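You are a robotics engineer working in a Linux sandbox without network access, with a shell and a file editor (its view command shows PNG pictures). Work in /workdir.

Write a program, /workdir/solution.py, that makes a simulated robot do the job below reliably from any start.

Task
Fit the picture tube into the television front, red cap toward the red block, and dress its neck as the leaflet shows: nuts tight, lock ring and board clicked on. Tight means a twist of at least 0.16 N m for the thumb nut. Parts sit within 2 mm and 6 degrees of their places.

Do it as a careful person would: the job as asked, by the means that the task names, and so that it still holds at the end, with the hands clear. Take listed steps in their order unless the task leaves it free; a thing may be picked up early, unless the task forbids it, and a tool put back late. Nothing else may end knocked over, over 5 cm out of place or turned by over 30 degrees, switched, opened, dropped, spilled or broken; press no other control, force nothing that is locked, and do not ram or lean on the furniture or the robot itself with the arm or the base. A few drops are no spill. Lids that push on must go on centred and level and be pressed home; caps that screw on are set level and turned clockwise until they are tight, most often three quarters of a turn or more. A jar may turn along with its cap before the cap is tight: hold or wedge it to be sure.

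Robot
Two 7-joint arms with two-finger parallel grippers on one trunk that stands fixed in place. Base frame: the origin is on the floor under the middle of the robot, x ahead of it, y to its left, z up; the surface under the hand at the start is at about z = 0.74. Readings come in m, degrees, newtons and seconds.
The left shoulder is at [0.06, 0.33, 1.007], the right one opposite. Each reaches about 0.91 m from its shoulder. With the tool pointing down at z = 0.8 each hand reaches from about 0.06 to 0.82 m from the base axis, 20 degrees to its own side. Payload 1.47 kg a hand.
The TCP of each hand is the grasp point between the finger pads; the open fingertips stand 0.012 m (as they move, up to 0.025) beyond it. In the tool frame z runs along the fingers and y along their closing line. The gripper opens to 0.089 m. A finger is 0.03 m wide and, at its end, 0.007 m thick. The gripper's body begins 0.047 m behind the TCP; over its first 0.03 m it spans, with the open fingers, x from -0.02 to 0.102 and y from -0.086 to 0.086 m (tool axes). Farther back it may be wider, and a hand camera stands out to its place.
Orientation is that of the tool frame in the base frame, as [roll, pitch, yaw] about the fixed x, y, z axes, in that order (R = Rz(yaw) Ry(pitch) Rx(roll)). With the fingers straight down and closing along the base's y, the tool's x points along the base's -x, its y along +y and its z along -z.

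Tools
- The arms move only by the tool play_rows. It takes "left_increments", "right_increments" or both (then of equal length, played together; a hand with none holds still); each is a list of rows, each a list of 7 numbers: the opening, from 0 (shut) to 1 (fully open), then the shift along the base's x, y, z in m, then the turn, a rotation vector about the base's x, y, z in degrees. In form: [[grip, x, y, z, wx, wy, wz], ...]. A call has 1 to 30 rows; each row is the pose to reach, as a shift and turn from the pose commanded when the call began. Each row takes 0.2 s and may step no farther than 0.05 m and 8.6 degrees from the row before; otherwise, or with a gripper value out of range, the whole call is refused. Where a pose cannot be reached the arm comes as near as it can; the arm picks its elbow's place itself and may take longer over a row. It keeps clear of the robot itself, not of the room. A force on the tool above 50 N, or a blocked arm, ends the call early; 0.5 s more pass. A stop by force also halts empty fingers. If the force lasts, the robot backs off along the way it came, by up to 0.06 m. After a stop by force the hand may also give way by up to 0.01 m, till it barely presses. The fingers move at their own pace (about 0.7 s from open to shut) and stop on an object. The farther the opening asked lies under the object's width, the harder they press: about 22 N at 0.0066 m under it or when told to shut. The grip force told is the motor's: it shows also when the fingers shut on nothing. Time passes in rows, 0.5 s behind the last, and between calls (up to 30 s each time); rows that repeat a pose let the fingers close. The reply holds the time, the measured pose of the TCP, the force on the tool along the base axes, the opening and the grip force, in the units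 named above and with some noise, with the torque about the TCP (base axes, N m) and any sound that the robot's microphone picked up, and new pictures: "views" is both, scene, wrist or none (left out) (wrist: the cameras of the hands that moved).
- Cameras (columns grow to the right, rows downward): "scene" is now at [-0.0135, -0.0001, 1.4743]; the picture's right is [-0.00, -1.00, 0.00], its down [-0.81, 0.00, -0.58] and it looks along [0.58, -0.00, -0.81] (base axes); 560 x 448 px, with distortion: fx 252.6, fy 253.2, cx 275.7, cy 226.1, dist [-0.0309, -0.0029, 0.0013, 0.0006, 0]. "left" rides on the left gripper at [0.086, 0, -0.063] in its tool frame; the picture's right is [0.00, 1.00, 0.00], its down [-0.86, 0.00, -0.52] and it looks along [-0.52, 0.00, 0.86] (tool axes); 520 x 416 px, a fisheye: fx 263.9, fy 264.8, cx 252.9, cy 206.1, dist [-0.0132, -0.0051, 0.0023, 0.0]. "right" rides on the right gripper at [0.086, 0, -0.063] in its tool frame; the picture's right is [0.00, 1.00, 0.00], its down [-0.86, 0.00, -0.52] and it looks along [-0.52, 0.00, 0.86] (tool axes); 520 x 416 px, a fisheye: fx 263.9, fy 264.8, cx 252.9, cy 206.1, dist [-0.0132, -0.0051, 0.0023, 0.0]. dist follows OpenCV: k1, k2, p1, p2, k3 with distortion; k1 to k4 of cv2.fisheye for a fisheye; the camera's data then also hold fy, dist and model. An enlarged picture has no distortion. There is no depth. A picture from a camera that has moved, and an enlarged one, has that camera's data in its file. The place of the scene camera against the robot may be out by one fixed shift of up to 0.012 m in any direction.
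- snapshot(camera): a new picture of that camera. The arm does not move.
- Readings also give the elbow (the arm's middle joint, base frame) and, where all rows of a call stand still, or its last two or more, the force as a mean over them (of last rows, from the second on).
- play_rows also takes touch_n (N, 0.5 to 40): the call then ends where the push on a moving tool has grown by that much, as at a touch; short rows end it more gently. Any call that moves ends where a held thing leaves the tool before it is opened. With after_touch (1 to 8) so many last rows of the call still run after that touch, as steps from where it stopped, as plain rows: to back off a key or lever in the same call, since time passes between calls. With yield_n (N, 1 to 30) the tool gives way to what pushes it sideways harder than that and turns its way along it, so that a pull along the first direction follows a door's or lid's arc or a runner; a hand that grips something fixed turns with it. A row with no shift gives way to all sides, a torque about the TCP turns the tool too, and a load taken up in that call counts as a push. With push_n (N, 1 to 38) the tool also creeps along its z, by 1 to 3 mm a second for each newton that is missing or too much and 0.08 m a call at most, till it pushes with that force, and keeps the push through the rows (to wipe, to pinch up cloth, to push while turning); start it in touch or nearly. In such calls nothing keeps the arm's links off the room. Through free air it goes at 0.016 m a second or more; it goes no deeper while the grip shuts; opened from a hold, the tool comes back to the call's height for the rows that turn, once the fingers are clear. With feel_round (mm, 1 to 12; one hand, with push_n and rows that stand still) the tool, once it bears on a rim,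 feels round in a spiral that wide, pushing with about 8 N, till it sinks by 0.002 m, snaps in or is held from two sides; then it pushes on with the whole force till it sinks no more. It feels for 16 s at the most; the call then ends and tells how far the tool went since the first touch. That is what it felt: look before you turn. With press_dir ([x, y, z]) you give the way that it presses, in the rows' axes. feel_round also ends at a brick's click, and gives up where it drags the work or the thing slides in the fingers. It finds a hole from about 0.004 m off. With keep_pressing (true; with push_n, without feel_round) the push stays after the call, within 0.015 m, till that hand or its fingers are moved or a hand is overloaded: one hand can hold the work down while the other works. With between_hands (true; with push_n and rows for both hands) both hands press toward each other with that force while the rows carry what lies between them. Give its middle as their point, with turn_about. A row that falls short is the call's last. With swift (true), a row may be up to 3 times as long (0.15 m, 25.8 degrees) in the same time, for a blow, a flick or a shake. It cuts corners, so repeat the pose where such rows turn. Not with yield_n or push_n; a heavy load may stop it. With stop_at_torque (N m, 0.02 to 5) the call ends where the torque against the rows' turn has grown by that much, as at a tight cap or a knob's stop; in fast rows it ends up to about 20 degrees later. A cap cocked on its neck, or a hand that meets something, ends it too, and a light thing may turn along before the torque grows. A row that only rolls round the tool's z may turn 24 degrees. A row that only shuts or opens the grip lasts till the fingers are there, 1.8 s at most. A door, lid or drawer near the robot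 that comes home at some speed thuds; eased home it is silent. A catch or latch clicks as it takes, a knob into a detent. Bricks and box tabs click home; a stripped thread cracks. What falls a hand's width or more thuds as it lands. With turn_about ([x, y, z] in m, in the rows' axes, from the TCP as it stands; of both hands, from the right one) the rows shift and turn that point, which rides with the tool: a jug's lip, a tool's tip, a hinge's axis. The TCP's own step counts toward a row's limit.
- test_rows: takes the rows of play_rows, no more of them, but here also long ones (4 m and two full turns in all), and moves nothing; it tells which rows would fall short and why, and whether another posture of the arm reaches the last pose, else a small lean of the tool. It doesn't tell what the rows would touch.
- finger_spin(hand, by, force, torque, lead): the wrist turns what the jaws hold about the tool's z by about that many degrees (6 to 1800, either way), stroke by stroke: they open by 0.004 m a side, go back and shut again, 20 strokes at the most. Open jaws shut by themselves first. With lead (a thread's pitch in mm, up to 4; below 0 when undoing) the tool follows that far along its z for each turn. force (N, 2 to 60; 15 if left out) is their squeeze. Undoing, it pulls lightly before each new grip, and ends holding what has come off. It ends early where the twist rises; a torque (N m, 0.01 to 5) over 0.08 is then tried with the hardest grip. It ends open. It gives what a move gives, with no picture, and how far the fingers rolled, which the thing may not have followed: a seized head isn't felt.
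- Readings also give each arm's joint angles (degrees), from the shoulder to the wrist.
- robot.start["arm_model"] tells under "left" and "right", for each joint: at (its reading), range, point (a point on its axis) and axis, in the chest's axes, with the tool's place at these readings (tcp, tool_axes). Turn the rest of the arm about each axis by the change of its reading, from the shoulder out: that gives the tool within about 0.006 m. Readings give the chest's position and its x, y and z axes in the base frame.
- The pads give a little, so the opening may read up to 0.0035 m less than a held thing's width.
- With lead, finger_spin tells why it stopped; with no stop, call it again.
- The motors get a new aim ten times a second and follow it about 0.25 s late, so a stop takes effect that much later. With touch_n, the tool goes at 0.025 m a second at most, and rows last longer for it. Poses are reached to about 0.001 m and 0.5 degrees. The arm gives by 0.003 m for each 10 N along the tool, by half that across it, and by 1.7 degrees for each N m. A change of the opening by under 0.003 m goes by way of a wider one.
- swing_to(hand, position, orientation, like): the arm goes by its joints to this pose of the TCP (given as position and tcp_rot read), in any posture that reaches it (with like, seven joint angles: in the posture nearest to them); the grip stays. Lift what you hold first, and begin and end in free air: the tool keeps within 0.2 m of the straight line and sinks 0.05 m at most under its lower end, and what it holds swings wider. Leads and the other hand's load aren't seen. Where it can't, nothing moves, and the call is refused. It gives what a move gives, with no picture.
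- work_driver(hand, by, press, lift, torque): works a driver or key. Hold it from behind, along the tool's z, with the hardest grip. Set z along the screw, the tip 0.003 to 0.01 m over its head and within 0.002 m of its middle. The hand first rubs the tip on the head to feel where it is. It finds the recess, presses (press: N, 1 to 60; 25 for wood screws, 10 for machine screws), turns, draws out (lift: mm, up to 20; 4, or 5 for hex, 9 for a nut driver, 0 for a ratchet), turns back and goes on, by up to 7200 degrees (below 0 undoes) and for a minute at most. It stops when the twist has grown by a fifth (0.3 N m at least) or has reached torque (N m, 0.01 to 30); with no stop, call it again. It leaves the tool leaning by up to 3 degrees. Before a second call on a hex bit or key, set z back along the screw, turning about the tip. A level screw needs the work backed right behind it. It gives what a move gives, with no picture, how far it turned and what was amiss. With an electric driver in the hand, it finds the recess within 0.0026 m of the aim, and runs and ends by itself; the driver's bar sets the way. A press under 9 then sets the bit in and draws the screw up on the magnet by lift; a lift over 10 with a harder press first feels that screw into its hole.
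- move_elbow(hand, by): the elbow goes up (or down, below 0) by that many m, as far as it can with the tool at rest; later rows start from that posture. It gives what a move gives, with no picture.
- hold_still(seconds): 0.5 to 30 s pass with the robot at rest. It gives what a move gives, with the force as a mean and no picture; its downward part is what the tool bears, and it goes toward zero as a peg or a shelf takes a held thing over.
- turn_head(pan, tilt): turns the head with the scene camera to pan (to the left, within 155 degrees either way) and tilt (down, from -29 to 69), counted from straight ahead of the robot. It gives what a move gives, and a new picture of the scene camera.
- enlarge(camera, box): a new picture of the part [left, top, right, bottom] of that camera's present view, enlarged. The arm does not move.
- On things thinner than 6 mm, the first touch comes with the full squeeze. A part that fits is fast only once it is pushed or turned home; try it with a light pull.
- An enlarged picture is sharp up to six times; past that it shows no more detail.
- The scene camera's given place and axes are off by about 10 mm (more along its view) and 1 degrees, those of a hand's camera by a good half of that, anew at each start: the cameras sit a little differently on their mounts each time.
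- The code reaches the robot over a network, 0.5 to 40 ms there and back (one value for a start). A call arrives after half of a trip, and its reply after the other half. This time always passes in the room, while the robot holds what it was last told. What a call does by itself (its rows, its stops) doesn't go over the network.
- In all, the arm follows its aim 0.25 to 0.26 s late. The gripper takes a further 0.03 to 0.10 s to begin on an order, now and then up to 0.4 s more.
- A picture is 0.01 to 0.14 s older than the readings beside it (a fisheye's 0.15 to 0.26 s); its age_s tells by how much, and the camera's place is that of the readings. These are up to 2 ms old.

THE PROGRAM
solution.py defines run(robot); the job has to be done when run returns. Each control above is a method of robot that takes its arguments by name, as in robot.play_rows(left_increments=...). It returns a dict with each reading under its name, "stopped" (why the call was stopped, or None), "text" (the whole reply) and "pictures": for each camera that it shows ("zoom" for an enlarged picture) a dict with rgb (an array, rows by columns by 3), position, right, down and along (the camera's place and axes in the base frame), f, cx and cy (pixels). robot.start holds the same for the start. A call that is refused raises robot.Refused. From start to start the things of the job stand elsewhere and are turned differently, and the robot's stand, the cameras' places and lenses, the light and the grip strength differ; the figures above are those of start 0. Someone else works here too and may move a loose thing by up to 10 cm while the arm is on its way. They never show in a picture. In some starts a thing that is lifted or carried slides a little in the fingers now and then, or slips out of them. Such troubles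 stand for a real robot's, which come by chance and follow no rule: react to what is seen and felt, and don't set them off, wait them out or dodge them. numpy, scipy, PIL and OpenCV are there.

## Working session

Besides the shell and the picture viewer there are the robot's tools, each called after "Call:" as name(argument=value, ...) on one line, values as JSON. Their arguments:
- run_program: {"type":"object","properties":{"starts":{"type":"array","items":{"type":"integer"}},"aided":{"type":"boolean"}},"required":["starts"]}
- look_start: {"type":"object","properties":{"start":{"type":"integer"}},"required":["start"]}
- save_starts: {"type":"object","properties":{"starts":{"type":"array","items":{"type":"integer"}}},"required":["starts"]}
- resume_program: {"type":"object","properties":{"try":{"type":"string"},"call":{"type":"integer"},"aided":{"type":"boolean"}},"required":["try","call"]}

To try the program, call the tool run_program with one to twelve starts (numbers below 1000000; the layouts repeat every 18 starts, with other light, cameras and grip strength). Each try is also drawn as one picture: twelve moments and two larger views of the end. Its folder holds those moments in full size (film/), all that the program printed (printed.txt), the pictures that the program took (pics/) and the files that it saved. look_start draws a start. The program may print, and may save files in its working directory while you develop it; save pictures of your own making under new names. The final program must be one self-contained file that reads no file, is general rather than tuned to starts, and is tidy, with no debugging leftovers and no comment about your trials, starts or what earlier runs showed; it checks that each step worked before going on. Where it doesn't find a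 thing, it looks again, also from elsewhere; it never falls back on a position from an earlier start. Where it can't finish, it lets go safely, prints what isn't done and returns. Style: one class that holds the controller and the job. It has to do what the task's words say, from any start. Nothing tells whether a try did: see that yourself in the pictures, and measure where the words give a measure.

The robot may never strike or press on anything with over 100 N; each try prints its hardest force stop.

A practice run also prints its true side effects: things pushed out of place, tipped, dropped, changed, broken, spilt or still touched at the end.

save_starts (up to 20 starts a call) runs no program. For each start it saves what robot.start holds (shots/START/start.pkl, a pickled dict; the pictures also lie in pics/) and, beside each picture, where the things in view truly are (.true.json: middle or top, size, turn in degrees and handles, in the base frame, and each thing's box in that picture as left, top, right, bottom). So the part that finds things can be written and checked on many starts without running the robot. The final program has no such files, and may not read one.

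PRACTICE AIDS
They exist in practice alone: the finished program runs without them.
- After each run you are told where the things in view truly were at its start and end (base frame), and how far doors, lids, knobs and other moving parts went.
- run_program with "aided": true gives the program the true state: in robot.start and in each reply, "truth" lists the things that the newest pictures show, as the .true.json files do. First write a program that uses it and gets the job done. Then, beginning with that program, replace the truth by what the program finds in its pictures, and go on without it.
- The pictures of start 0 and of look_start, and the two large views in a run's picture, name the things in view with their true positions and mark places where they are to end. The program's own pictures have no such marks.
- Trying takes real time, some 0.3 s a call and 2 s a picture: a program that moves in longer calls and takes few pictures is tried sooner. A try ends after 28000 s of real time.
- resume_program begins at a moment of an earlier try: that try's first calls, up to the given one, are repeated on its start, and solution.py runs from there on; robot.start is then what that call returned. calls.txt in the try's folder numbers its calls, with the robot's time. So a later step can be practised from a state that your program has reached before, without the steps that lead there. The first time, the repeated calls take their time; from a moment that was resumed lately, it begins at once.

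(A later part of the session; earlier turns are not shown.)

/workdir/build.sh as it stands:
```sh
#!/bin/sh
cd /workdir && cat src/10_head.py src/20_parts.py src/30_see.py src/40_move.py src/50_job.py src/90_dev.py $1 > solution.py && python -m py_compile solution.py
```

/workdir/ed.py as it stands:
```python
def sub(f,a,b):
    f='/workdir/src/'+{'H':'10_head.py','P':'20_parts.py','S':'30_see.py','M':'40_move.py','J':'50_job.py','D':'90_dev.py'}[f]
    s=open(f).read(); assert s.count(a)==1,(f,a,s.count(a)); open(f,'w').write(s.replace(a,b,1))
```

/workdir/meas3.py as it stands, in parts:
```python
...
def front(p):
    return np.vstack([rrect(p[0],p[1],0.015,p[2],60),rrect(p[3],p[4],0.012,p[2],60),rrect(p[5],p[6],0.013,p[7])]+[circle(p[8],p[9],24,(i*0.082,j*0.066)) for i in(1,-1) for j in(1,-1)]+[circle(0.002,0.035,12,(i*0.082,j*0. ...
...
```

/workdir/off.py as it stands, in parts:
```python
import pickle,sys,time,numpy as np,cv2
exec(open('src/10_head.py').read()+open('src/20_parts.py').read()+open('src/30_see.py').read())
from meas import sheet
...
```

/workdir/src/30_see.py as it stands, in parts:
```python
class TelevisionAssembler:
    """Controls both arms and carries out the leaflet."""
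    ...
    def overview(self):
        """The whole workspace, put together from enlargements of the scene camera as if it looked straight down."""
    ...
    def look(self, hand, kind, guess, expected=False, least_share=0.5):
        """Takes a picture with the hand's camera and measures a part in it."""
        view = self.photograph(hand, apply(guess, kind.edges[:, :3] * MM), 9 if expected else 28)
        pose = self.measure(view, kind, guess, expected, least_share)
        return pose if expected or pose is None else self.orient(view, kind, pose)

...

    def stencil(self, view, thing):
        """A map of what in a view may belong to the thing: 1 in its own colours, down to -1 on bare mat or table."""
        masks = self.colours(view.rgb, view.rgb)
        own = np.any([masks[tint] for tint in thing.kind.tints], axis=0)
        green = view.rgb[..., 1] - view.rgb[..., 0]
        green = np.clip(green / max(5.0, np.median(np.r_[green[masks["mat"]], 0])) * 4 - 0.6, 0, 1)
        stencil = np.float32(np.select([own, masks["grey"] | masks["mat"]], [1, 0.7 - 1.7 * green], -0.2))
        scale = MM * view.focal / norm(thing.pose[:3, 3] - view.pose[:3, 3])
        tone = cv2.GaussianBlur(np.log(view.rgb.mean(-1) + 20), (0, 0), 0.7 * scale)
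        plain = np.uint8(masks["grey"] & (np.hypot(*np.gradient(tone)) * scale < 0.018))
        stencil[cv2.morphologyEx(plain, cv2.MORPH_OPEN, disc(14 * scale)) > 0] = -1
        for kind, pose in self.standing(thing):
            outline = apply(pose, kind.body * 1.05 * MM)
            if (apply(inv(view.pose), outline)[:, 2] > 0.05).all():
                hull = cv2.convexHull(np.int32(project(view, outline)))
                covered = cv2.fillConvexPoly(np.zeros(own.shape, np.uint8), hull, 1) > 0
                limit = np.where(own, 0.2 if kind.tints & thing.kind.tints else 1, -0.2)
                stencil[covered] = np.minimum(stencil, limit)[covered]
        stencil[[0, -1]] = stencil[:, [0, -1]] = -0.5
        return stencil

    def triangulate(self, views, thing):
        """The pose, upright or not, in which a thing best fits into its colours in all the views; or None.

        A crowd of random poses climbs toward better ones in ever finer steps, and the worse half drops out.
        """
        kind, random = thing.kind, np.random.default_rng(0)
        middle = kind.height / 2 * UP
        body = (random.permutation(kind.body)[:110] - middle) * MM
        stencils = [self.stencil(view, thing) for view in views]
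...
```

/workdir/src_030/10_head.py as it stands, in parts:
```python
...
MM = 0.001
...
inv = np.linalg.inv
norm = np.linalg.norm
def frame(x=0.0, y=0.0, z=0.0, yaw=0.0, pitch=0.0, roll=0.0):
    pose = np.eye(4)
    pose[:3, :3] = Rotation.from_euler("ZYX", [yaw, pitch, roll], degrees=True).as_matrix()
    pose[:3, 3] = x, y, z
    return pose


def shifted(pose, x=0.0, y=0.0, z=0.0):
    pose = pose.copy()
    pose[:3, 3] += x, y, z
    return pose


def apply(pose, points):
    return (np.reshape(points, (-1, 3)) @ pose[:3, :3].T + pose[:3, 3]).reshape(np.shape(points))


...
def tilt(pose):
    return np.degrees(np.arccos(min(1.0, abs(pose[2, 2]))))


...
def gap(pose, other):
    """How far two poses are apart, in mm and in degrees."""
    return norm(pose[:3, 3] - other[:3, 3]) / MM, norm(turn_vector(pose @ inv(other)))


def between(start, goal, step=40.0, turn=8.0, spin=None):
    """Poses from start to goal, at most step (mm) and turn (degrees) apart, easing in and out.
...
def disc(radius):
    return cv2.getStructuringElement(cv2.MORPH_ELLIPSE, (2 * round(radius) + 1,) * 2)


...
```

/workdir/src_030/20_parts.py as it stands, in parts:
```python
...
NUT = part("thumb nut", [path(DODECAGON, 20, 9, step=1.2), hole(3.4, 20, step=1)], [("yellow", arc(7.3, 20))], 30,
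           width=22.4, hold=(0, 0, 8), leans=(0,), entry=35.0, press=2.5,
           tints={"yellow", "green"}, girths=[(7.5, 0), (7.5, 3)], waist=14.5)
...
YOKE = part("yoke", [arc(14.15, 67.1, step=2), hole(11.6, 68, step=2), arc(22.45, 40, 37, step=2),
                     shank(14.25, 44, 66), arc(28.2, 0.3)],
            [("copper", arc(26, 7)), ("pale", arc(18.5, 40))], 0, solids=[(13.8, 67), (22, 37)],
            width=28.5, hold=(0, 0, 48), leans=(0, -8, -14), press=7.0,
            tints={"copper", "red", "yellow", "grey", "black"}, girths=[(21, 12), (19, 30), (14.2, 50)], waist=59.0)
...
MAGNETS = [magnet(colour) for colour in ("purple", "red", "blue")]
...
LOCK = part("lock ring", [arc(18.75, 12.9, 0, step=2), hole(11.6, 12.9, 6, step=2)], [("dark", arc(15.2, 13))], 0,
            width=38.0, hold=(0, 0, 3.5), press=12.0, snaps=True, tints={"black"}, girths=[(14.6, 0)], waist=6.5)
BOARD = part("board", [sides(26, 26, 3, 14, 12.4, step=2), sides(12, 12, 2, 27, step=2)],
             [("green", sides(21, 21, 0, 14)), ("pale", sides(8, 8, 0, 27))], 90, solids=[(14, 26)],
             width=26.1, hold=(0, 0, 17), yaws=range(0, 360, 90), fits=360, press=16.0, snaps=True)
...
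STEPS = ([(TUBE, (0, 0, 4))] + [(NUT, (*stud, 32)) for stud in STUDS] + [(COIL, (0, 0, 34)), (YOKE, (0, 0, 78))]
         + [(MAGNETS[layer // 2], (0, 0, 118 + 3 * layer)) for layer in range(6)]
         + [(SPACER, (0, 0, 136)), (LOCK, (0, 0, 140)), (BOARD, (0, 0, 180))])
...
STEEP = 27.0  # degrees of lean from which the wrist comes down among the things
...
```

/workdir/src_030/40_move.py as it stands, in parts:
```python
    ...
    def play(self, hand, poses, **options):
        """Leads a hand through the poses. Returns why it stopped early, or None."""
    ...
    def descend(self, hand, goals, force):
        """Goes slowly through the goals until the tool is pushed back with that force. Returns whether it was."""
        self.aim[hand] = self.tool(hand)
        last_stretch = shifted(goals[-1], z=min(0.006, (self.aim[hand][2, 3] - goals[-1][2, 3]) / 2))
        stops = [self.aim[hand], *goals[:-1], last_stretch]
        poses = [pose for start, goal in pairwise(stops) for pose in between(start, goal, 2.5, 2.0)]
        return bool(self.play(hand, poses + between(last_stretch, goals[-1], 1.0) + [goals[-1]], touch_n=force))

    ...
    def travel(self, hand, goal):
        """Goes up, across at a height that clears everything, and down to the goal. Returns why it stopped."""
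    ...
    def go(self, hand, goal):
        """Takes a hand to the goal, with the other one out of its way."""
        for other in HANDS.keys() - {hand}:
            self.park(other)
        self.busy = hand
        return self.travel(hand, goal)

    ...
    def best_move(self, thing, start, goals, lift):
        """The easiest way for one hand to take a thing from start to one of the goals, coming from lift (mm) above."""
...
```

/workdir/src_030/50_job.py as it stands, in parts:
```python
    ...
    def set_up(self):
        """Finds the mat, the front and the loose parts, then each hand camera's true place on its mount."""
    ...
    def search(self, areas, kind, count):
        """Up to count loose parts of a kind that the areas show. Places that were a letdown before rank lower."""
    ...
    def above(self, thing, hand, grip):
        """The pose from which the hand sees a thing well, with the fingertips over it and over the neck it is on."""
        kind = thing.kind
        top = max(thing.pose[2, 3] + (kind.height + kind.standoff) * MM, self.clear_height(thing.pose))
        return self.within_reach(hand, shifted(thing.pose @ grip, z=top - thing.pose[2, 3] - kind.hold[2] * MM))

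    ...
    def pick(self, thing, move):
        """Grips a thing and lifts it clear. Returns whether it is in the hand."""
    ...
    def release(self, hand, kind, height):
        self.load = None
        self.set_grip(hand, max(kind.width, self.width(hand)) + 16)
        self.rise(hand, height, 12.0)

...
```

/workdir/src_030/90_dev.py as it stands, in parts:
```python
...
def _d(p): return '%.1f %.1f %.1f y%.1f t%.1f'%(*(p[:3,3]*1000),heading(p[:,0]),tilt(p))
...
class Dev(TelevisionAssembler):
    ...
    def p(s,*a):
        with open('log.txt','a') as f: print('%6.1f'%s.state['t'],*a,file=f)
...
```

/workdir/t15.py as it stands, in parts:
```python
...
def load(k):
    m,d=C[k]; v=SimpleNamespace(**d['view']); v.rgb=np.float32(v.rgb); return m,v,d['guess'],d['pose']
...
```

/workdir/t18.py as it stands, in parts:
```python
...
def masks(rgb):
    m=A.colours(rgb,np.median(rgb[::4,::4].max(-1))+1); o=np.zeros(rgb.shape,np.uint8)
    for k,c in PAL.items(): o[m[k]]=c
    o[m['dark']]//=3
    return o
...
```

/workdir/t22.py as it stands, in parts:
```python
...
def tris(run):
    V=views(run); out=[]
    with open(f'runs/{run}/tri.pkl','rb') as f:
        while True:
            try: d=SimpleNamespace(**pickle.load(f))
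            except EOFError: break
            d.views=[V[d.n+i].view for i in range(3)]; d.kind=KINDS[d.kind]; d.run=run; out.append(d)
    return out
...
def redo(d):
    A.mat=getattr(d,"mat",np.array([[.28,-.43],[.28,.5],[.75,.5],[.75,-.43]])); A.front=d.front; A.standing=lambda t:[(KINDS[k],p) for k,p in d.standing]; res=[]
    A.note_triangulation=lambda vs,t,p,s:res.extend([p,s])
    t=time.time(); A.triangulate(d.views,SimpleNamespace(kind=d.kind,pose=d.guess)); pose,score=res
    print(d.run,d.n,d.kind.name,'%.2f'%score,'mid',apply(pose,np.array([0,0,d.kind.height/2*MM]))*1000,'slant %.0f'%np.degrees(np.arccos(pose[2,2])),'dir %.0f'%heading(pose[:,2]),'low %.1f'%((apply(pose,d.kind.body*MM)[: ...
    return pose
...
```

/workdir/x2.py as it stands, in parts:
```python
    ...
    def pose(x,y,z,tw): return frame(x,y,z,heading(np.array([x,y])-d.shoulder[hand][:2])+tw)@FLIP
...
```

View /workdir/pics/m.png

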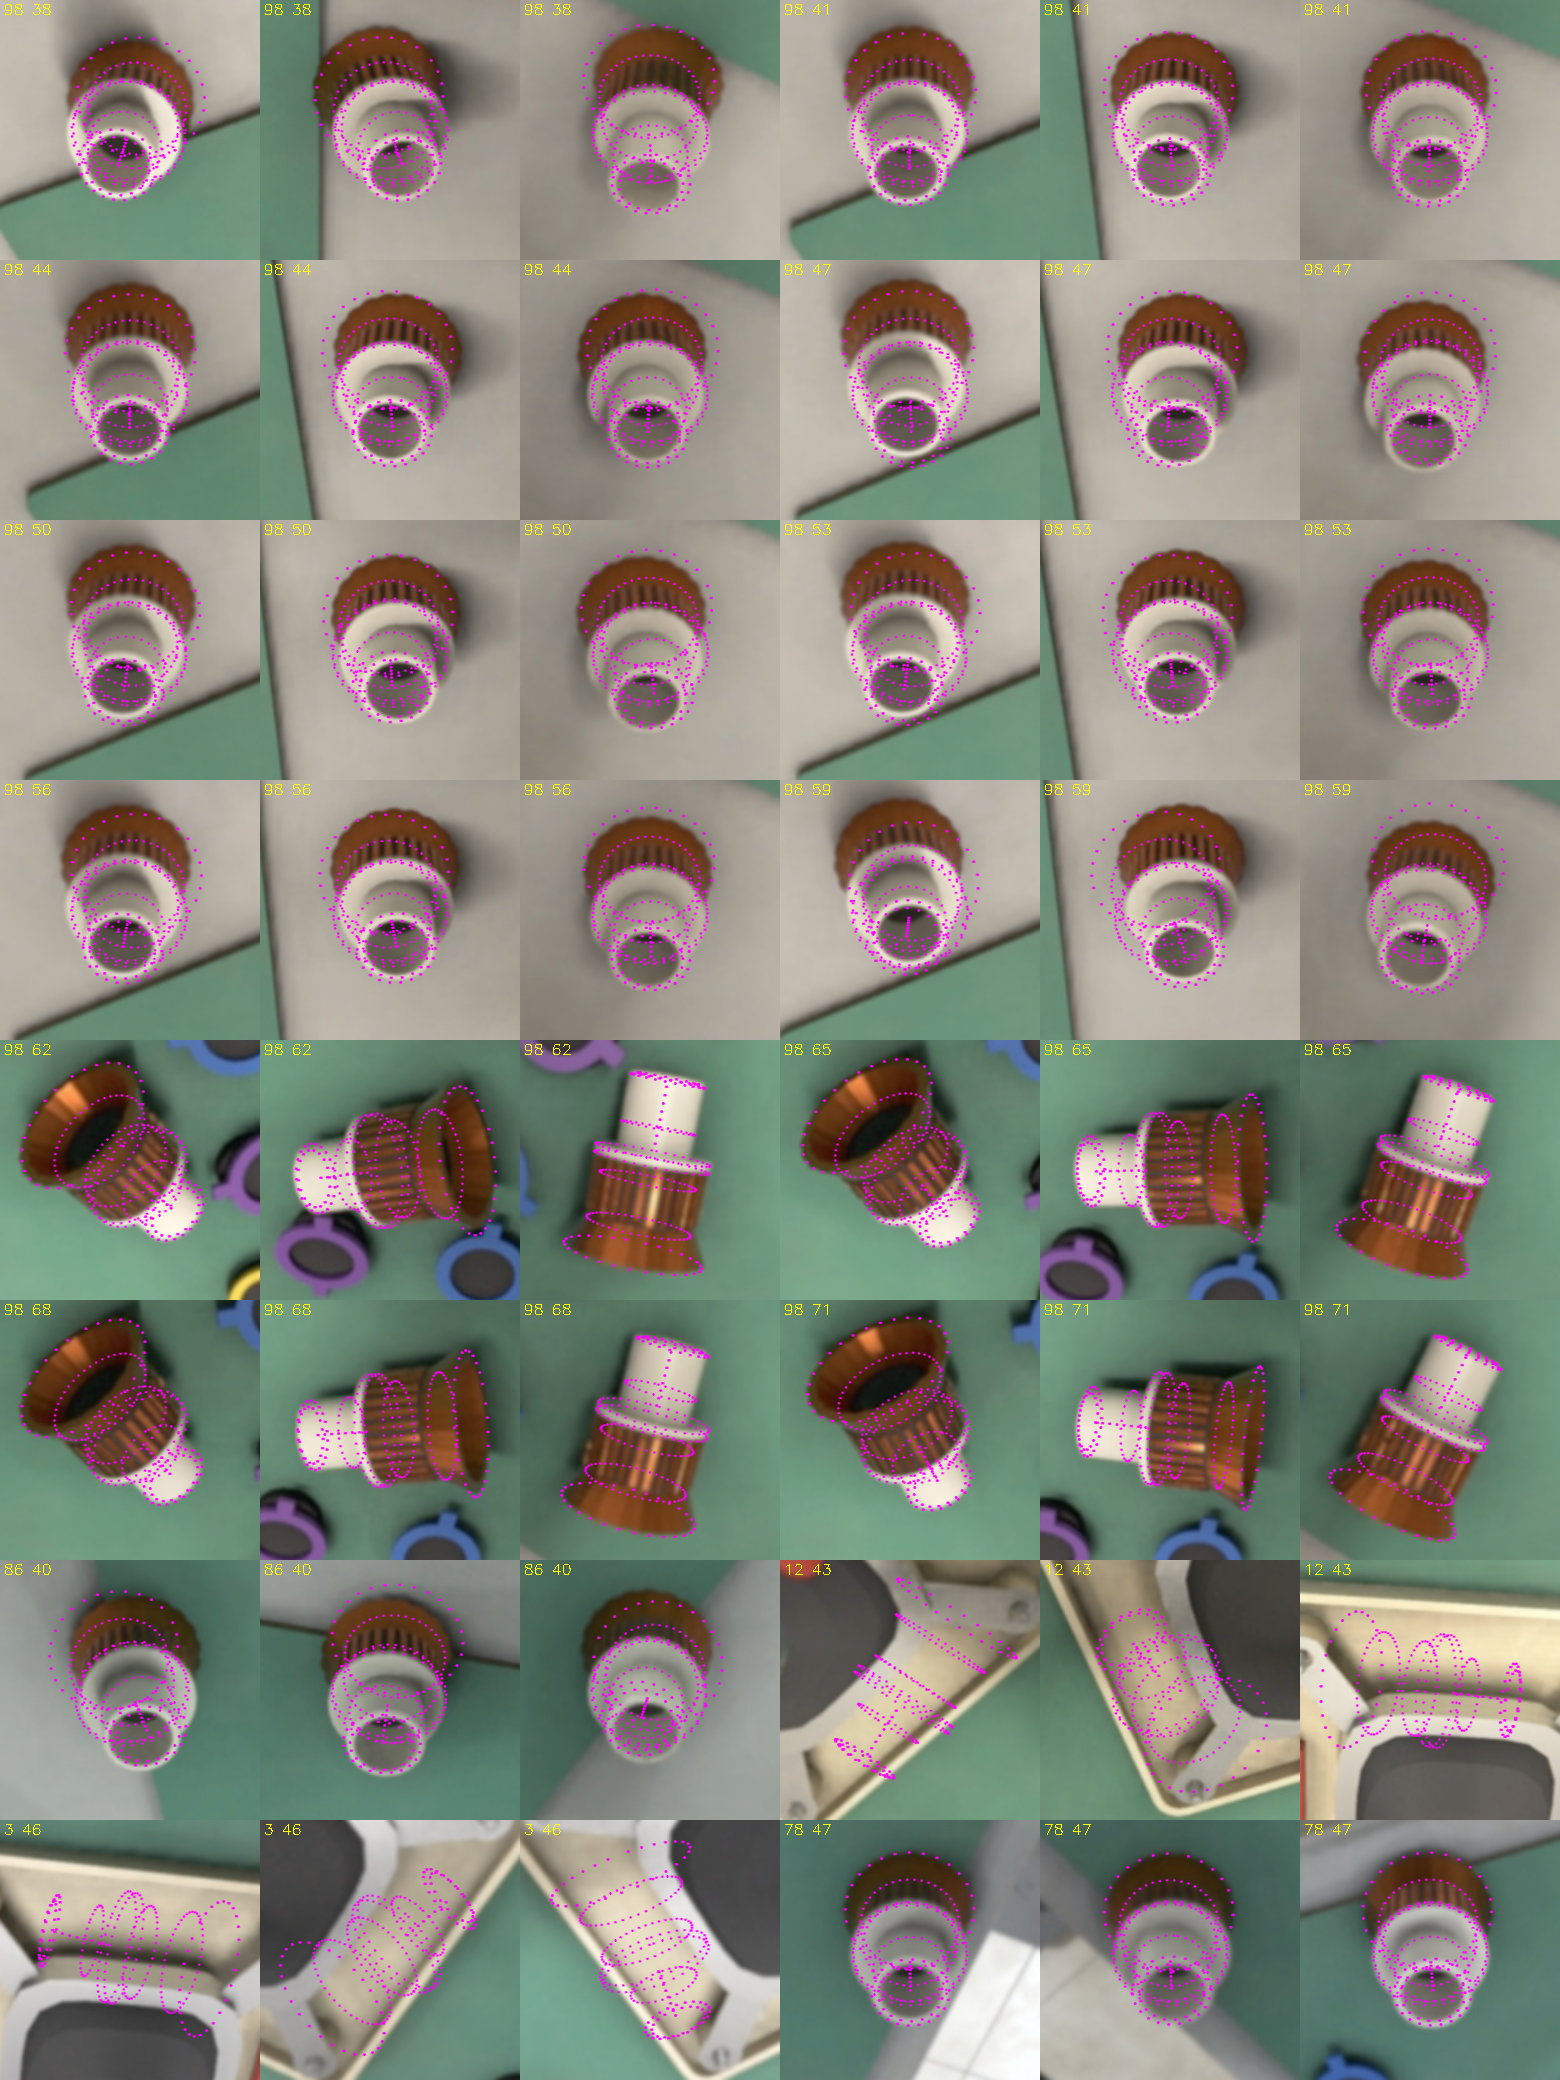

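```bash
cd /workdir && nproc && cat > t29.py <<'E'
import sys
thr,rad,extra=sys.argv[1:4]
import off2,t22
from t22 import *
src=open('src/30_see.py').read()
i=src.index('    def stencil'); j=src.index('    def triangulate')
code=src[i:j].replace('0.018',thr).replace('disc(14 * scale)) > 0','disc(%s * scale)) > 0'%rad)
if extra=='1': code=code.replace("        for kind, pose in self.standing","        stencil[masks['grey']&~masks['black']&(stencil>0.9)]=0.88\n        for kind, pose in self.standing")
ns={}; exec('class X:\n'+code,vars(off2),ns); off2.TelevisionAssembler.stencil=ns['X'].stencil
for run in ['030_start98','029_start86']:
    for d in tris(run):
        if d.kind is YOKE and d.n in (38,40,44,47,56,59,65): redo(d)
E
for p in "0.03 14 0" "0.045 14 0" "0.03 9 0" "0.03 14 1"; do (python t29.py $p > "/tmp/o_$p.txt" 2>&1 &) ; done; sleep 100; for f in /tmp/o_0*.txt; do echo $f; cut -c10- "$f"; done
```

```text
2
/tmp/o_0.03 14 0.txt
/tmp/o_0.03 14 1.txt
/tmp/o_0.03 9 0.txt
/tmp/o_0.045 14 0.txt
```

```bash
cd /workdir && sleep 45; for f in /tmp/o_0*.txt; do echo $f; cut -c10- "$f"; done
```

```text
/tmp/o_0.03 14 0.txt
98 38 yoke 0.99 mid [ 521.97 -313.57  777.38] slant 8 dir -85 low -7.0 17.7s
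98 44 yoke 0.99 mid [ 520.83 -330.38  775.9 ] slant 4 dir -73 low -7.0 17.3s
98 47 yoke 0.97 mid [ 511.5  -337.72  775.97] slant 4 dir -71 low -7.0 13.4s
98 56 yoke 0.99 mid [ 511.2  -339.71  774.26] slant 1 dir -163 low -7.0 16.1s
98 59 yoke 0.99 mid [ 512.29 -336.91  776.1 ] slant 5 dir -68 low -7.0 15.7s
98 65 yoke 0.98 mid [ 479.98 -186.42  769.49] slant 102 dir 111 low -0.8 19.4s
86 40 yoke 0.99 mid [ 646.88 -212.37  777.36] slant 8 dir 114 low -7.0 10.8s
/tmp/o_0.03 14 1.txt
98 38 yoke 0.93 mid [ 521.05 -315.04  775.29] slant 3 dir -34 low -7.0 15.9s
98 44 yoke 0.93 mid [ 522.66 -331.96  774.21] slant 1 dir 79 low -7.0 12.9s
98 47 yoke 0.91 mid [ 512.39 -339.16  775.35] slant 3 dir 72 low -7.0 13.9s
98 56 yoke 0.93 mid [ 510.54 -341.13  775.39] slant 3 dir 50 low -7.0 12.7s
98 59 yoke 0.93 mid [ 513.17 -336.92  776.14] slant 5 dir 75 low -6.9 13.8s
98 65 yoke 0.93 mid [ 480.6  -186.33  768.82] slant 100 dir 111 low -1.5 15.4s
86 40 yoke 0.93 mid [ 645.92 -212.33  776.17] slant 5 dir -158 low -6.8 16.3s
/tmp/o_0.03 9 0.txt
98 38 yoke 0.99 mid [ 520.34 -313.89  777.4 ] slant 8 dir -85 low -7.0 18.2s
98 44 yoke 0.99 mid [ 521.96 -330.9   775.08] slant 3 dir -96 low -7.0 15.1s
98 47 yoke 0.97 mid [ 512.48 -339.33  774.6 ] slant 1 dir -158 low -7.0 14.4s
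98 56 yoke 0.99 mid [ 511.83 -339.8   774.74] slant 2 dir -160 low -7.0 17.7s
98 59 yoke 0.99 mid [ 511.59 -339.03  774.77] slant 2 dir 30 low -7.0 15.8s
98 65 yoke 0.98 mid [ 480.44 -186.12  768.58] slant 101 dir 111 low -1.7 15.9s
86 40 yoke 0.99 mid [ 644.83 -212.76  781.08] slant 1 dir 164 low -0.0 13.3s
/tmp/o_0.045 14 0.txt
98 38 yoke 0.99 mid [ 522.03 -313.31  777.22] slant 7 dir -108 low -7.0 16.2s
98 44 yoke 0.99 mid [ 522.23 -330.94  774.9 ] slant 2 dir -145 low -7.0 15.3s
98 47 yoke 0.97 mid [ 512.24 -339.99  774.53] slant 1 dir -139 low -7.0 18.4s
98 56 yoke 0.98 mid [ 511.66 -340.44  774.83] slant 2 dir -143 low -6.9 16.5s
98 59 yoke 0.99 mid [ 513.07 -337.19  775.82] slant 4 dir 45 low -7.0 12.7s
98 65 yoke 0.98 mid [ 480.38 -186.27  769.06] slant 100 dir 111 low -1.2 17.4s
86 40 yoke 0.99 mid [ 644.53 -212.65  781.6 ] slant 2 dir 175 low 0.0 13.8s
```

```bash
cd /workdir && python - <<'E'
from ed import sub
sub('S','* scale < 0.018))','* scale < 0.04))')
sub('S','disc(14 * scale)) > 0] = -1','disc(13 * scale)) > 0] = -1')
E
cat > t30.py <<'E'
from t22 import *
import io,contextlib
for run in sys.argv[1:]:
    old={l.split('TRI#')[1].split()[0]:l for l in open(f'runs/{run}/log.txt') if 'TRI#' in l}
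    for d in tris(run):
        b=io.StringIO()
        with contextlib.redirect_stdout(b): p=redo(d)
        m=np.array([0,0,d.kind.height/2*MM]); dd=norm(apply(p,m)-apply(d.pose,m))*1000; a=np.degrees(np.arccos(np.clip(p[:3,2]@d.pose[:3,2],-1,1)))
        s=b.getvalue().split(' mid')[0]; o=re.search(r' (-?\d\.\d\d) ',old[str(d.n)]).group(1) if 0 else __import__('re').search(r' (-?\d\.\d\d) ',old[str(d.n)]).group(1)
        print(s,'old',o,'d %.1f a %.0f'%(dd,a),flush=True)
E
(python t30.py 023_start12 023_start3 024_start0 029_start81 029_start83 029_start86 > /tmp/a.txt 2>&1 &); python t30.py 024_start17 026_start73 026_start74 026_start78 027_start5 027_start6 028_start5 > /tmp/b.txt 2>&1; sleep 60; cat /tmp/a.txt /tmp/b.txt | cut -c5- | paste - - | cut -c1-140
```

```text
start12 28 thumb nut 0.96 old 0.79 d 2.9 a 92	start12 31 thumb nut 0.95 old 0.78 d 3.1 a 106
start12 34 thumb nut 0.97 old 0.77 d 2.4 a 159	start12 37 thumb nut 0.97 old 0.75 d 3.6 a 111
start12 40 lock ring 1.00 old 0.88 d 0.6 a 1	start12 43 yoke 0.11 old 0.19 d 45.7 a 41
start12 46 purple ring 0.96 old 0.79 d 2.0 a 8	start12 49 purple ring 0.96 old 0.72 d 0.4 a 1
start12 52 red ring 0.98 old 0.89 d 0.7 a 2	start12 55 red ring 0.99 old 0.87 d 0.3 a 2
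start12 58 spacer 0.99 old 0.93 d 0.5 a 2	start3 31 thumb nut 0.92 old 0.73 d 2.8 a 160
start3 34 thumb nut 0.88 old 0.72 d 2.8 a 156	start3 37 thumb nut 0.87 old 0.71 d 2.3 a 161
start3 40 thumb nut 0.91 old 0.69 d 2.3 a 78	start3 43 lock ring 0.97 old 0.94 d 8.5 a 6
start3 46 yoke 0.12 old 0.18 d 8.7 a 76	start3 49 purple ring 0.95 old 0.79 d 1.7 a 6
start3 52 purple ring 0.96 old 0.71 d 0.4 a 1	start3 55 red ring 0.96 old 0.85 d 0.5 a 2
start3 58 red ring 0.97 old 0.81 d 0.5 a 1	start3 61 spacer 0.98 old 0.83 d 1.1 a 3
start0 23 thumb nut 0.94 old 0.94 d 0.2 a 1	start0 33 thumb nut 0.97 old 0.98 d 0.8 a 8
start0 36 thumb nut 0.93 old 0.93 d 0.0 a 1	start0 39 thumb nut 0.96 old 0.96 d 0.3 a 4
start0 53 thumb nut 0.94 old 0.95 d 0.3 a 1	start0 56 thumb nut 0.96 old 0.96 d 0.3 a 7
start0 71 yoke 0.97 old 0.97 d 0.9 a 2	start0 74 yoke 0.99 old 0.99 d 0.4 a 1
start0 82 purple ring 0.96 old 0.96 d 0.1 a 1	start0 85 purple ring 0.97 old 0.97 d 0.1 a 1
start81 73 lock ring 0.90 old 0.90 d 0.1 a 2	start83 24 thumb nut 0.84 old 0.83 d 0.6 a 8
start86 40 yoke 0.99 old 1.00 d 6.7 a 2	start17 23 thumb nut 0.92 old 0.92 d 0.2 a 2
start17 35 thumb nut 0.98 old 0.97 d 0.3 a 6	start17 38 thumb nut 0.95 old 0.95 d 0.3 a 1
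start17 41 thumb nut 0.95 old 0.95 d 0.7 a 7	start17 49 thumb nut 0.97 old 0.97 d 0.3 a 3
start17 52 thumb nut 0.95 old 0.95 d 0.2 a 1	start17 55 thumb nut 0.97 old 0.97 d 1.0 a 9
start17 72 yoke 0.97 old 0.97 d 1.0 a 1	start17 75 yoke 1.00 old 1.00 d 0.4 a 0
start17 83 purple ring 0.94 old 0.94 d 0.3 a 2	start17 86 purple ring 0.97 old 0.97 d 0.1 a 1
start17 100 red ring 0.96 old 0.96 d 0.2 a 1	start17 103 red ring 0.99 old 0.98 d 0.1 a 1
start17 123 spacer 0.99 old 0.99 d 0.2 a 1	start17 126 spacer 1.00 old 1.00 d 0.1 a 1
start73 73 spacer 0.99 old 0.99 d 0.3 a 1	start73 76 spacer 1.00 old 1.00 d 0.2 a 3
start74 43 yoke 0.98 old 0.98 d 0.8 a 1	start74 80 lock ring 0.92 old 0.92 d 1.2 a 5
start74 83 lock ring 0.97 old 0.97 d 4.9 a 24	start74 86 lock ring 0.94 old 0.95 d 2.5 a 22
start74 89 lock ring 0.98 old 0.98 d 0.4 a 1	start74 92 lock ring 0.99 old 0.99 d 1.2 a 1
start74 95 lock ring 0.99 old 0.99 d 0.5 a 1	start78 47 yoke 1.00 old 1.00 d 0.2 a 1
start78 63 purple ring 0.68 old 0.66 d 2.7 a 5	start78 66 purple ring 0.68 old 0.69 d 8.9 a 30
start78 69 purple ring 0.88 old 0.88 d 0.3 a 0	start78 74 purple ring 0.94 old 0.95 d 0.2 a 1
start78 77 purple ring 0.97 old 0.97 d 0.2 a 1	start78 80 purple ring 0.96 old 0.96 d 0.1 a 1
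start78 83 purple ring 0.97 old 0.97 d 0.1 a 1	start5 19 thumb nut 0.94 old 0.93 d 0.4 a 3
start5 22 thumb nut 0.91 old 0.91 d 0.2 a 1	start5 25 thumb nut 0.93 old 0.92 d 0.6 a 5
start5 84 red ring -0.09 old -0.06 d 10.6 a 46	start5 93 red ring 0.60 old 0.60 d 10.2 a 17
start5 96 red ring 0.71 old 0.71 d 7.3 a 22	start5 99 red ring 0.71 old 0.71 d 6.5 a 23
start5 102 red ring 0.72 old 0.72 d 2.1 a 8	start5 105 red ring 0.71 old 0.72 d 14.1 a 44
start5 108 red ring 0.69 old 0.72 d 13.3 a 75	start5 126 blue ring -0.36 old -0.32 d 7.4 a 119
start5 135 blue ring 0.11 old 0.61 d 67.6 a 102	start5 138 blue ring 0.58 old 0.70 d 67.0 a 6
start5 141 blue ring 0.58 old 0.70 d 69.7 a 5	start5 144 blue ring 0.58 old 0.70 d 68.6 a 4
start5 147 blue ring 0.59 old 0.70 d 68.9 a 5	start5 150 blue ring 0.58 old 0.70 d 79.1 a 10
start5 154 blue ring -0.07 old -0.06 d 1.5 a 10	start5 157 blue ring 0.93 old 0.93 d 7.8 a 23
start5 161 blue ring -0.07 old -0.07 d 6.7 a 62	start6 18 thumb nut 0.92 old 0.93 d 1.0 a 5
start6 21 thumb nut 0.93 old 0.91 d 0.6 a 2	start6 24 thumb nut 0.94 old 0.94 d 0.2 a 3
start6 52 thumb nut 0.97 old 0.97 d 0.7 a 3	start6 55 thumb nut 0.87 old 0.85 d 0.2 a 1
start6 58 thumb nut 0.94 old 0.93 d 0.5 a 4	start5 31 purple ring 0.62 old 0.64 d 40.3 a 16
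start5 35 purple ring 0.07 old 0.06 d 0.9 a 4	start5 39 purple ring -0.01 old -0.01 d 1.4 a 2
start5 43 purple ring 0.02 old 0.59 d 94.5 a 102	start5 47 purple ring -0.10 old -0.10 d 1.4 a 6
start5 51 purple ring -0.07 old -0.07 d 0.6 a 4	start5 55 purple ring 0.10 old 0.09 d 0.9 a 3
```

```bash
cd /workdir && python - <<'E'
from ed import sub
sub('M','''        sink = between(over, goal, 25.0) if gap(over, goal)[0] > 2 else []
''','''        if tilt(start) > STEEP:
            return self.play(hand, rise + [up]) or self.travel(hand, goal)
        sink = between(over, goal, 25.0) if gap(over, goal)[0] > 2 else []
''')
E
cat x4.py; cat x6.py; python - <<'E'
import pickle
for r in ['030_start98','029_start81','029_start83','029_start86']:
    d=pickle.load(open(f'runs/{r}/tri.pkl','rb')); print(r,(d['mat']*1000).round().tolist(),(d['front'][:3,3]*1000).round())
E
```

```text
def topple(d,kind,lean,height,aside=0):
    seat=frame(0,0,0.1); thing=[t for t in d.loose if t.kind is kind and not hasattr(t,'done')][0]; thing.done=1
    seats=[frame(*np.array(next(p for k,p in STEPS if k is kind))*MM,yaw=y) for y in range(0,360,kind.fits)]
    move=d.approach(thing,seats)
    if move is None or not d.pick(thing,move): return
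    h=move.hand
    if lean:
        d.load.pose=d.load.pose@frame(z=kind.waist*MM)@frame(pitch=lean*np.sign((d.load.pose)[0,0]))@frame(z=-height*MM) if 0 else inv(frame(pitch=lean)@FLIP)@frame(z=-height*MM)
        d.set_down()
    else:
        d.move(h,shifted(d.aim[h],aside*MM,aside*MM*0.5,height*MM),20.); d.load=None; d.set_grip(h,kind.width+16); d.rise(h,0.9,20)
    d.p('TOPPLED',kind.name,_d(thing.pose))
def ONLY(d):
    d.set_up(); d.install(TUBE,(0,0,4)); d.todo.pop(0)
    d.set_up=lambda:None; d.tighten=lambda *a:None
    for a in [(NUT,-60,25),(NUT,-50,120),(LOCK,-60,90),(YOKE,-60,62),(MAGNETS[0],0,10,12),(MAGNETS[1],0,60,-18),(SPACER,0,120,14)]:
        try: topple(d,*a)
        except Exception: traceback.print_exc()
    try:
        t=[t for t in d.loose if t.kind is NUT and hasattr(t,'done')][0]; p=d.locate(t)
        if abs(p[2,2])<0.3:
            t.pose=p@frame(z=0.029)@FLIP; m=d.plan_righting(t,[],0.5); t.pose=p; d.turn_up(t,m); d.p('INVERTED?')
    except Exception: traceback.print_exc()
    v=d.overview(); cv2.imwrite('drop_top.jpg',np.uint8(v.rgb[...,::-1]))
    d.loose=[t for t in d.loose if not any(t.kind is k for k in (NUT,YOKE,SPACER,LOCK))]
    for k in (NUT,YOKE,SPACER,LOCK): d.survey([d.whole_mat(v)],k)

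def ONLY(d):
    d.set_up(); d.install(TUBE,(0,0,4)); d.measure_neck(d.busy); d.set_up=lambda:None
    d.todo=[STEPS[6],STEPS[7],STEPS[8],STEPS[14],STEPS[15]]
    odd=d.front[1,3]>0.12
    faults={4:(165,2.5,0) if odd else (165,0,2.5),3:(199,0,0),2:(199,0,0) if odd else (165,1,0),1:(192,0,0) if odd else (199,0,0)}
    plain=d.descend; ins=d.insert; flag=[]
    def insert(seat):
        flag[:]=[faults.pop(len(d.todo))] if len(d.todo) in faults else []
        return ins(seat)
    def descend(hand,goals,force):
        if not flag: return plain(hand,goals,force)
        level,x,y=flag.pop(); kind=d.load.thing.kind
        now=((inv(d.front)@d.tool(hand)@d.load.pose)[2,3])/MM
        d.move(hand,shifted(d.aim[hand],z=(level-now)*MM),3.); d.move(hand,shifted(d.aim[hand],x=x*MM,y=y*MM),3.)
        d.set_grip(hand,kind.width+6); d.play(hand,[d.aim[hand]]*2); d.set_grip(hand,0)
        d.p('DROPPED',kind.name,level,'w %.1f'%d.width(hand)); return True
    d.insert=insert; d.descend=descend
    find=d.find
    def limited(kind):
        if d.state['t']>900: raise RuntimeError('enough')
        return find(kind)
    d.find=limited
030_start98 [[599.0, 614.0], [605.0, -280.0], [247.0, -282.0], [240.0, 611.0]] [464. 166. 747.]
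029_start81 [[607.0, 479.0], [621.0, -443.0], [250.0, -449.0], [235.0, 473.0]] [464.  17. 747.]
029_start83 [[608.0, 485.0], [612.0, -441.0], [241.0, -443.0], [237.0, 484.0]] [461.  21. 747.]
029_start86 [[656.0, 544.0], [660.0, -383.0], [289.0, -384.0], [286.0, 542.0]] [510.  75. 747.]
```

```bash
cd /workdir && cat > x7.py <<'E'

def put(d,kind,x,y):
    thing=[t for t in d.loose if t.kind is kind][0]; old=thing.pose
    side='left' if y>0 else 'right'
    for _ in range(2):
        moves=[d.best_move(thing,thing.pose,[frame(x,y,d.front[2,3],a) for a in range(0,360,45)],10)]
        move=moves[0]
        if move.cost==np.inf: d.p('PUT none',kind.name); return
        d.opening[move.hand]=kind.width+16; d.go(move.hand,d.above(thing,move.hand,move.grip))
        pose=d.look(move.hand,kind,thing.pose)
        if pose is None: d.p('PUT unseen',kind.name); return
        thing.pose=pose
    if not d.pick(thing,move): d.p('PUT nopick',kind.name); return
    g=move.goal@inv(d.load.pose); h=move.hand
    d.travel(h,shifted(g,z=0.025)); d.descend(h,[shifted(g,z=0.012),shifted(g,z=-0.011)],3.0); d.release(h,kind,0.87)
    d.p('PUT',kind.name,_d(move.goal))
def ONLY(d):
    d.set_up(); d.set_up=lambda:None; d.tighten=lambda *a:None
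    odd=d.front[1,3]>0.05; off=0.004 if odd else 0.045
    (near,right),(far,left)=np.sort(d.mat,axis=0)[1:3]
    for a in [(BOARD,near+0.15,left+off),(NUT,near+0.06,left+off*0.8),(LOCK,near+0.05,right-off),(MAGNETS[0],near+0.15,right-off),(YOKE,near+0.27,right-off)]:
        try: put(d,*a)
        except Exception: traceback.print_exc()
    d.todo=[STEPS[0],STEPS[1],STEPS[6],STEPS[7],STEPS[8],STEPS[14],STEPS[15]]
    v=d.overview(); cv2.imwrite('drop_top.jpg',np.uint8(v.rgb[...,::-1]))
    d.loose=[t for t in d.loose if t.kind is not NUT]+[SimpleNamespace(kind=NUT,pose=frame(near+0.06+0.01,left+off*0.8,d.front[2,3]),upright=False)]
    find=d.find
    def limited(kind):
        if d.state['t']>1500: raise RuntimeError('enough')
        return find(kind)
    d.find=limited
E
./build.sh x7.py
```

```text
(no output)
```

Call:
run_program(starts=[9,14], aided=true)

```text
start 9: the program ran to its end; ended at 1685 s after 692 calls; force stops 0; side effects: none; picture: runs/031_start9/film.png
truly, at the start (base frame, m): television front middle [0.465, 0.015, 0.764], turned -90.0 degrees; picture tube middle [0.467, 0.277, 0.839], turned 175.0 degrees; degaussing coil middle [0.623, -0.323, 0.754], turned 45.0 degrees; deflection yoke middle [0.296, -0.069, 0.781], turned 15.0 degrees; purple magnet ring middle [0.34, -0.24, 0.756], turned 0.0 degrees; purple magnet ring middle [0.415, -0.31, 0.756], turned 0.0 degrees; red magnet ring middle [0.415, -0.17, 0.756], turned 0.0 degrees; red magnet ring middle [0.34, -0.31, 0.756], turned 0.0 degrees; blue magnet ring middle [0.415, -0.38, 0.756], turned 0.0 degrees; blue magnet ring middle [0.34, -0.17, 0.756], turned 0.0 degrees; spacer ring middle [0.415, -0.24, 0.756], turned -90.0 degrees; thumb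 nut middle [0.328, 0.381, 0.757], turned -127.0 degrees; thumb nut middle [0.336, 0.286, 0.757], turned 127.0 degrees; thumb nut middle [0.34, 0.245, 0.757], turned -90.0 degrees; thumb nut middle [0.34, 0.185, 0.757], turned -90.0 degrees; lock ring middle [0.34, -0.38, 0.753], turned -90.0 degrees
truly, at the end (base frame, m): television front middle [0.465, 0.015, 0.764], turned -90.0 degrees; picture tube middle [0.466, 0.016, 0.843], turned -90.0 degrees; degaussing coil middle [0.623, -0.323, 0.754], turned 45.0 degrees; deflection yoke middle [0.466, 0.017, 0.859], turned 45.0 degrees; purple magnet ring middle [0.465, 0.017, 0.869], turned 89.0 degrees; purple magnet ring middle [0.466, 0.017, 0.866], turned 90.0 degrees; red magnet ring middle [0.415, -0.17, 0.756], turned 0.0 degrees; red magnet ring middle [0.336, -0.364, 0.748], turned -58.0 degrees; blue magnet ring middle [0.415, -0.38, 0.756], turned 0.0 degrees; blue magnet ring middle [0.34, -0.17, 0.756], turned 0.0 degrees; spacer ring middle [0.415, -0.24, 0.756], turned -90.0 degrees; thumb nut middle [0.328, 0.381, 0.757], turned -127.0 degrees; thumb nut middle [0.336, 0.286, 0.757], turned 127.0 degrees; thumb nut middle [0.34, 0.245, 0.757], turned -90.0 degrees; thumb nut middle [0.531, -0.067, 0.789], turned -99.0 degrees; lock ring middle [0.293, -0.386, 0.753], turned -82.0 degrees
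Stopped: enough. Not done: lock ring, board.

start 14: the program ran to its end; ended at 1199 s after 506 calls; force stops 0; side effects: none; picture: runs/031_start14/film.png
truly, at the start (base frame, m): television front middle [0.51, 0.075, 0.764], turned -90.0 degrees; picture tube middle [0.53, 0.335, 0.839], turned -90.0 degrees; degaussing coil middle [0.609, -0.364, 0.754], turned 157.0 degrees; deflection yoke middle [0.644, -0.212, 0.781], turned 96.0 degrees; purple magnet ring middle [0.385, -0.18, 0.756], turned 0.0 degrees; purple magnet ring middle [0.46, -0.25, 0.756], turned 0.0 degrees; red magnet ring middle [0.46, -0.11, 0.756], turned 0.0 degrees; red magnet ring middle [0.385, -0.25, 0.756], turned 0.0 degrees; blue magnet ring middle [0.46, -0.32, 0.756], turned 0.0 degrees; blue magnet ring middle [0.385, -0.11, 0.756], turned 0.0 degrees; spacer ring middle [0.46, -0.18, 0.756], turned -90.0 degrees; thumb nut middle [0.384, 0.425, 0.757], turned -90.0 degrees; thumb nut middle [0.371, 0.344, 0.757], turned 0.0 degrees; thumb nut middle [0.385, 0.305, 0.757], turned -90.0 degrees; thumb nut middle [0.385, 0.234, 0.757], turned -33.0 degrees; lock ring middle [0.385, -0.32, 0.753], turned -90.0 degrees
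truly, at the end (base frame, m): television front middle [0.51, 0.075, 0.764], turned -90.0 degrees; picture tube middle [0.51, 0.076, 0.843], turned -90.0 degrees; degaussing coil middle [0.609, -0.364, 0.754], turned 157.0 degrees; deflection yoke middle [0.511, 0.076, 0.859], turned -177.0 degrees; purple magnet ring middle [0.511, 0.076, 0.869], turned 90.0 degrees; purple magnet ring middle [0.511, 0.076, 0.866], turned 93.0 degrees; red magnet ring middle [0.46, -0.11, 0.756], turned 0.0 degrees; red magnet ring middle [0.385, -0.25, 0.756], turned 0.0 degrees; blue magnet ring middle [0.46, -0.32, 0.756], turned 0.0 degrees; blue magnet ring middle [0.385, -0.11, 0.756], turned 0.0 degrees; spacer ring middle [0.46, -0.18, 0.756], turned -90.0 degrees; thumb nut middle [0.384, 0.425, 0.757], turned -90.0 degrees; thumb nut middle [0.371, 0.344, 0.757], turned 0.0 degrees; thumb nut middle [0.385, 0.305, 0.757], turned -90.0 degrees; thumb nut middle [0.576, -0.007, 0.789], turned -9.0 degrees; lock ring middle [0.51, 0.076, 0.894], turned -56.0 degrees
```

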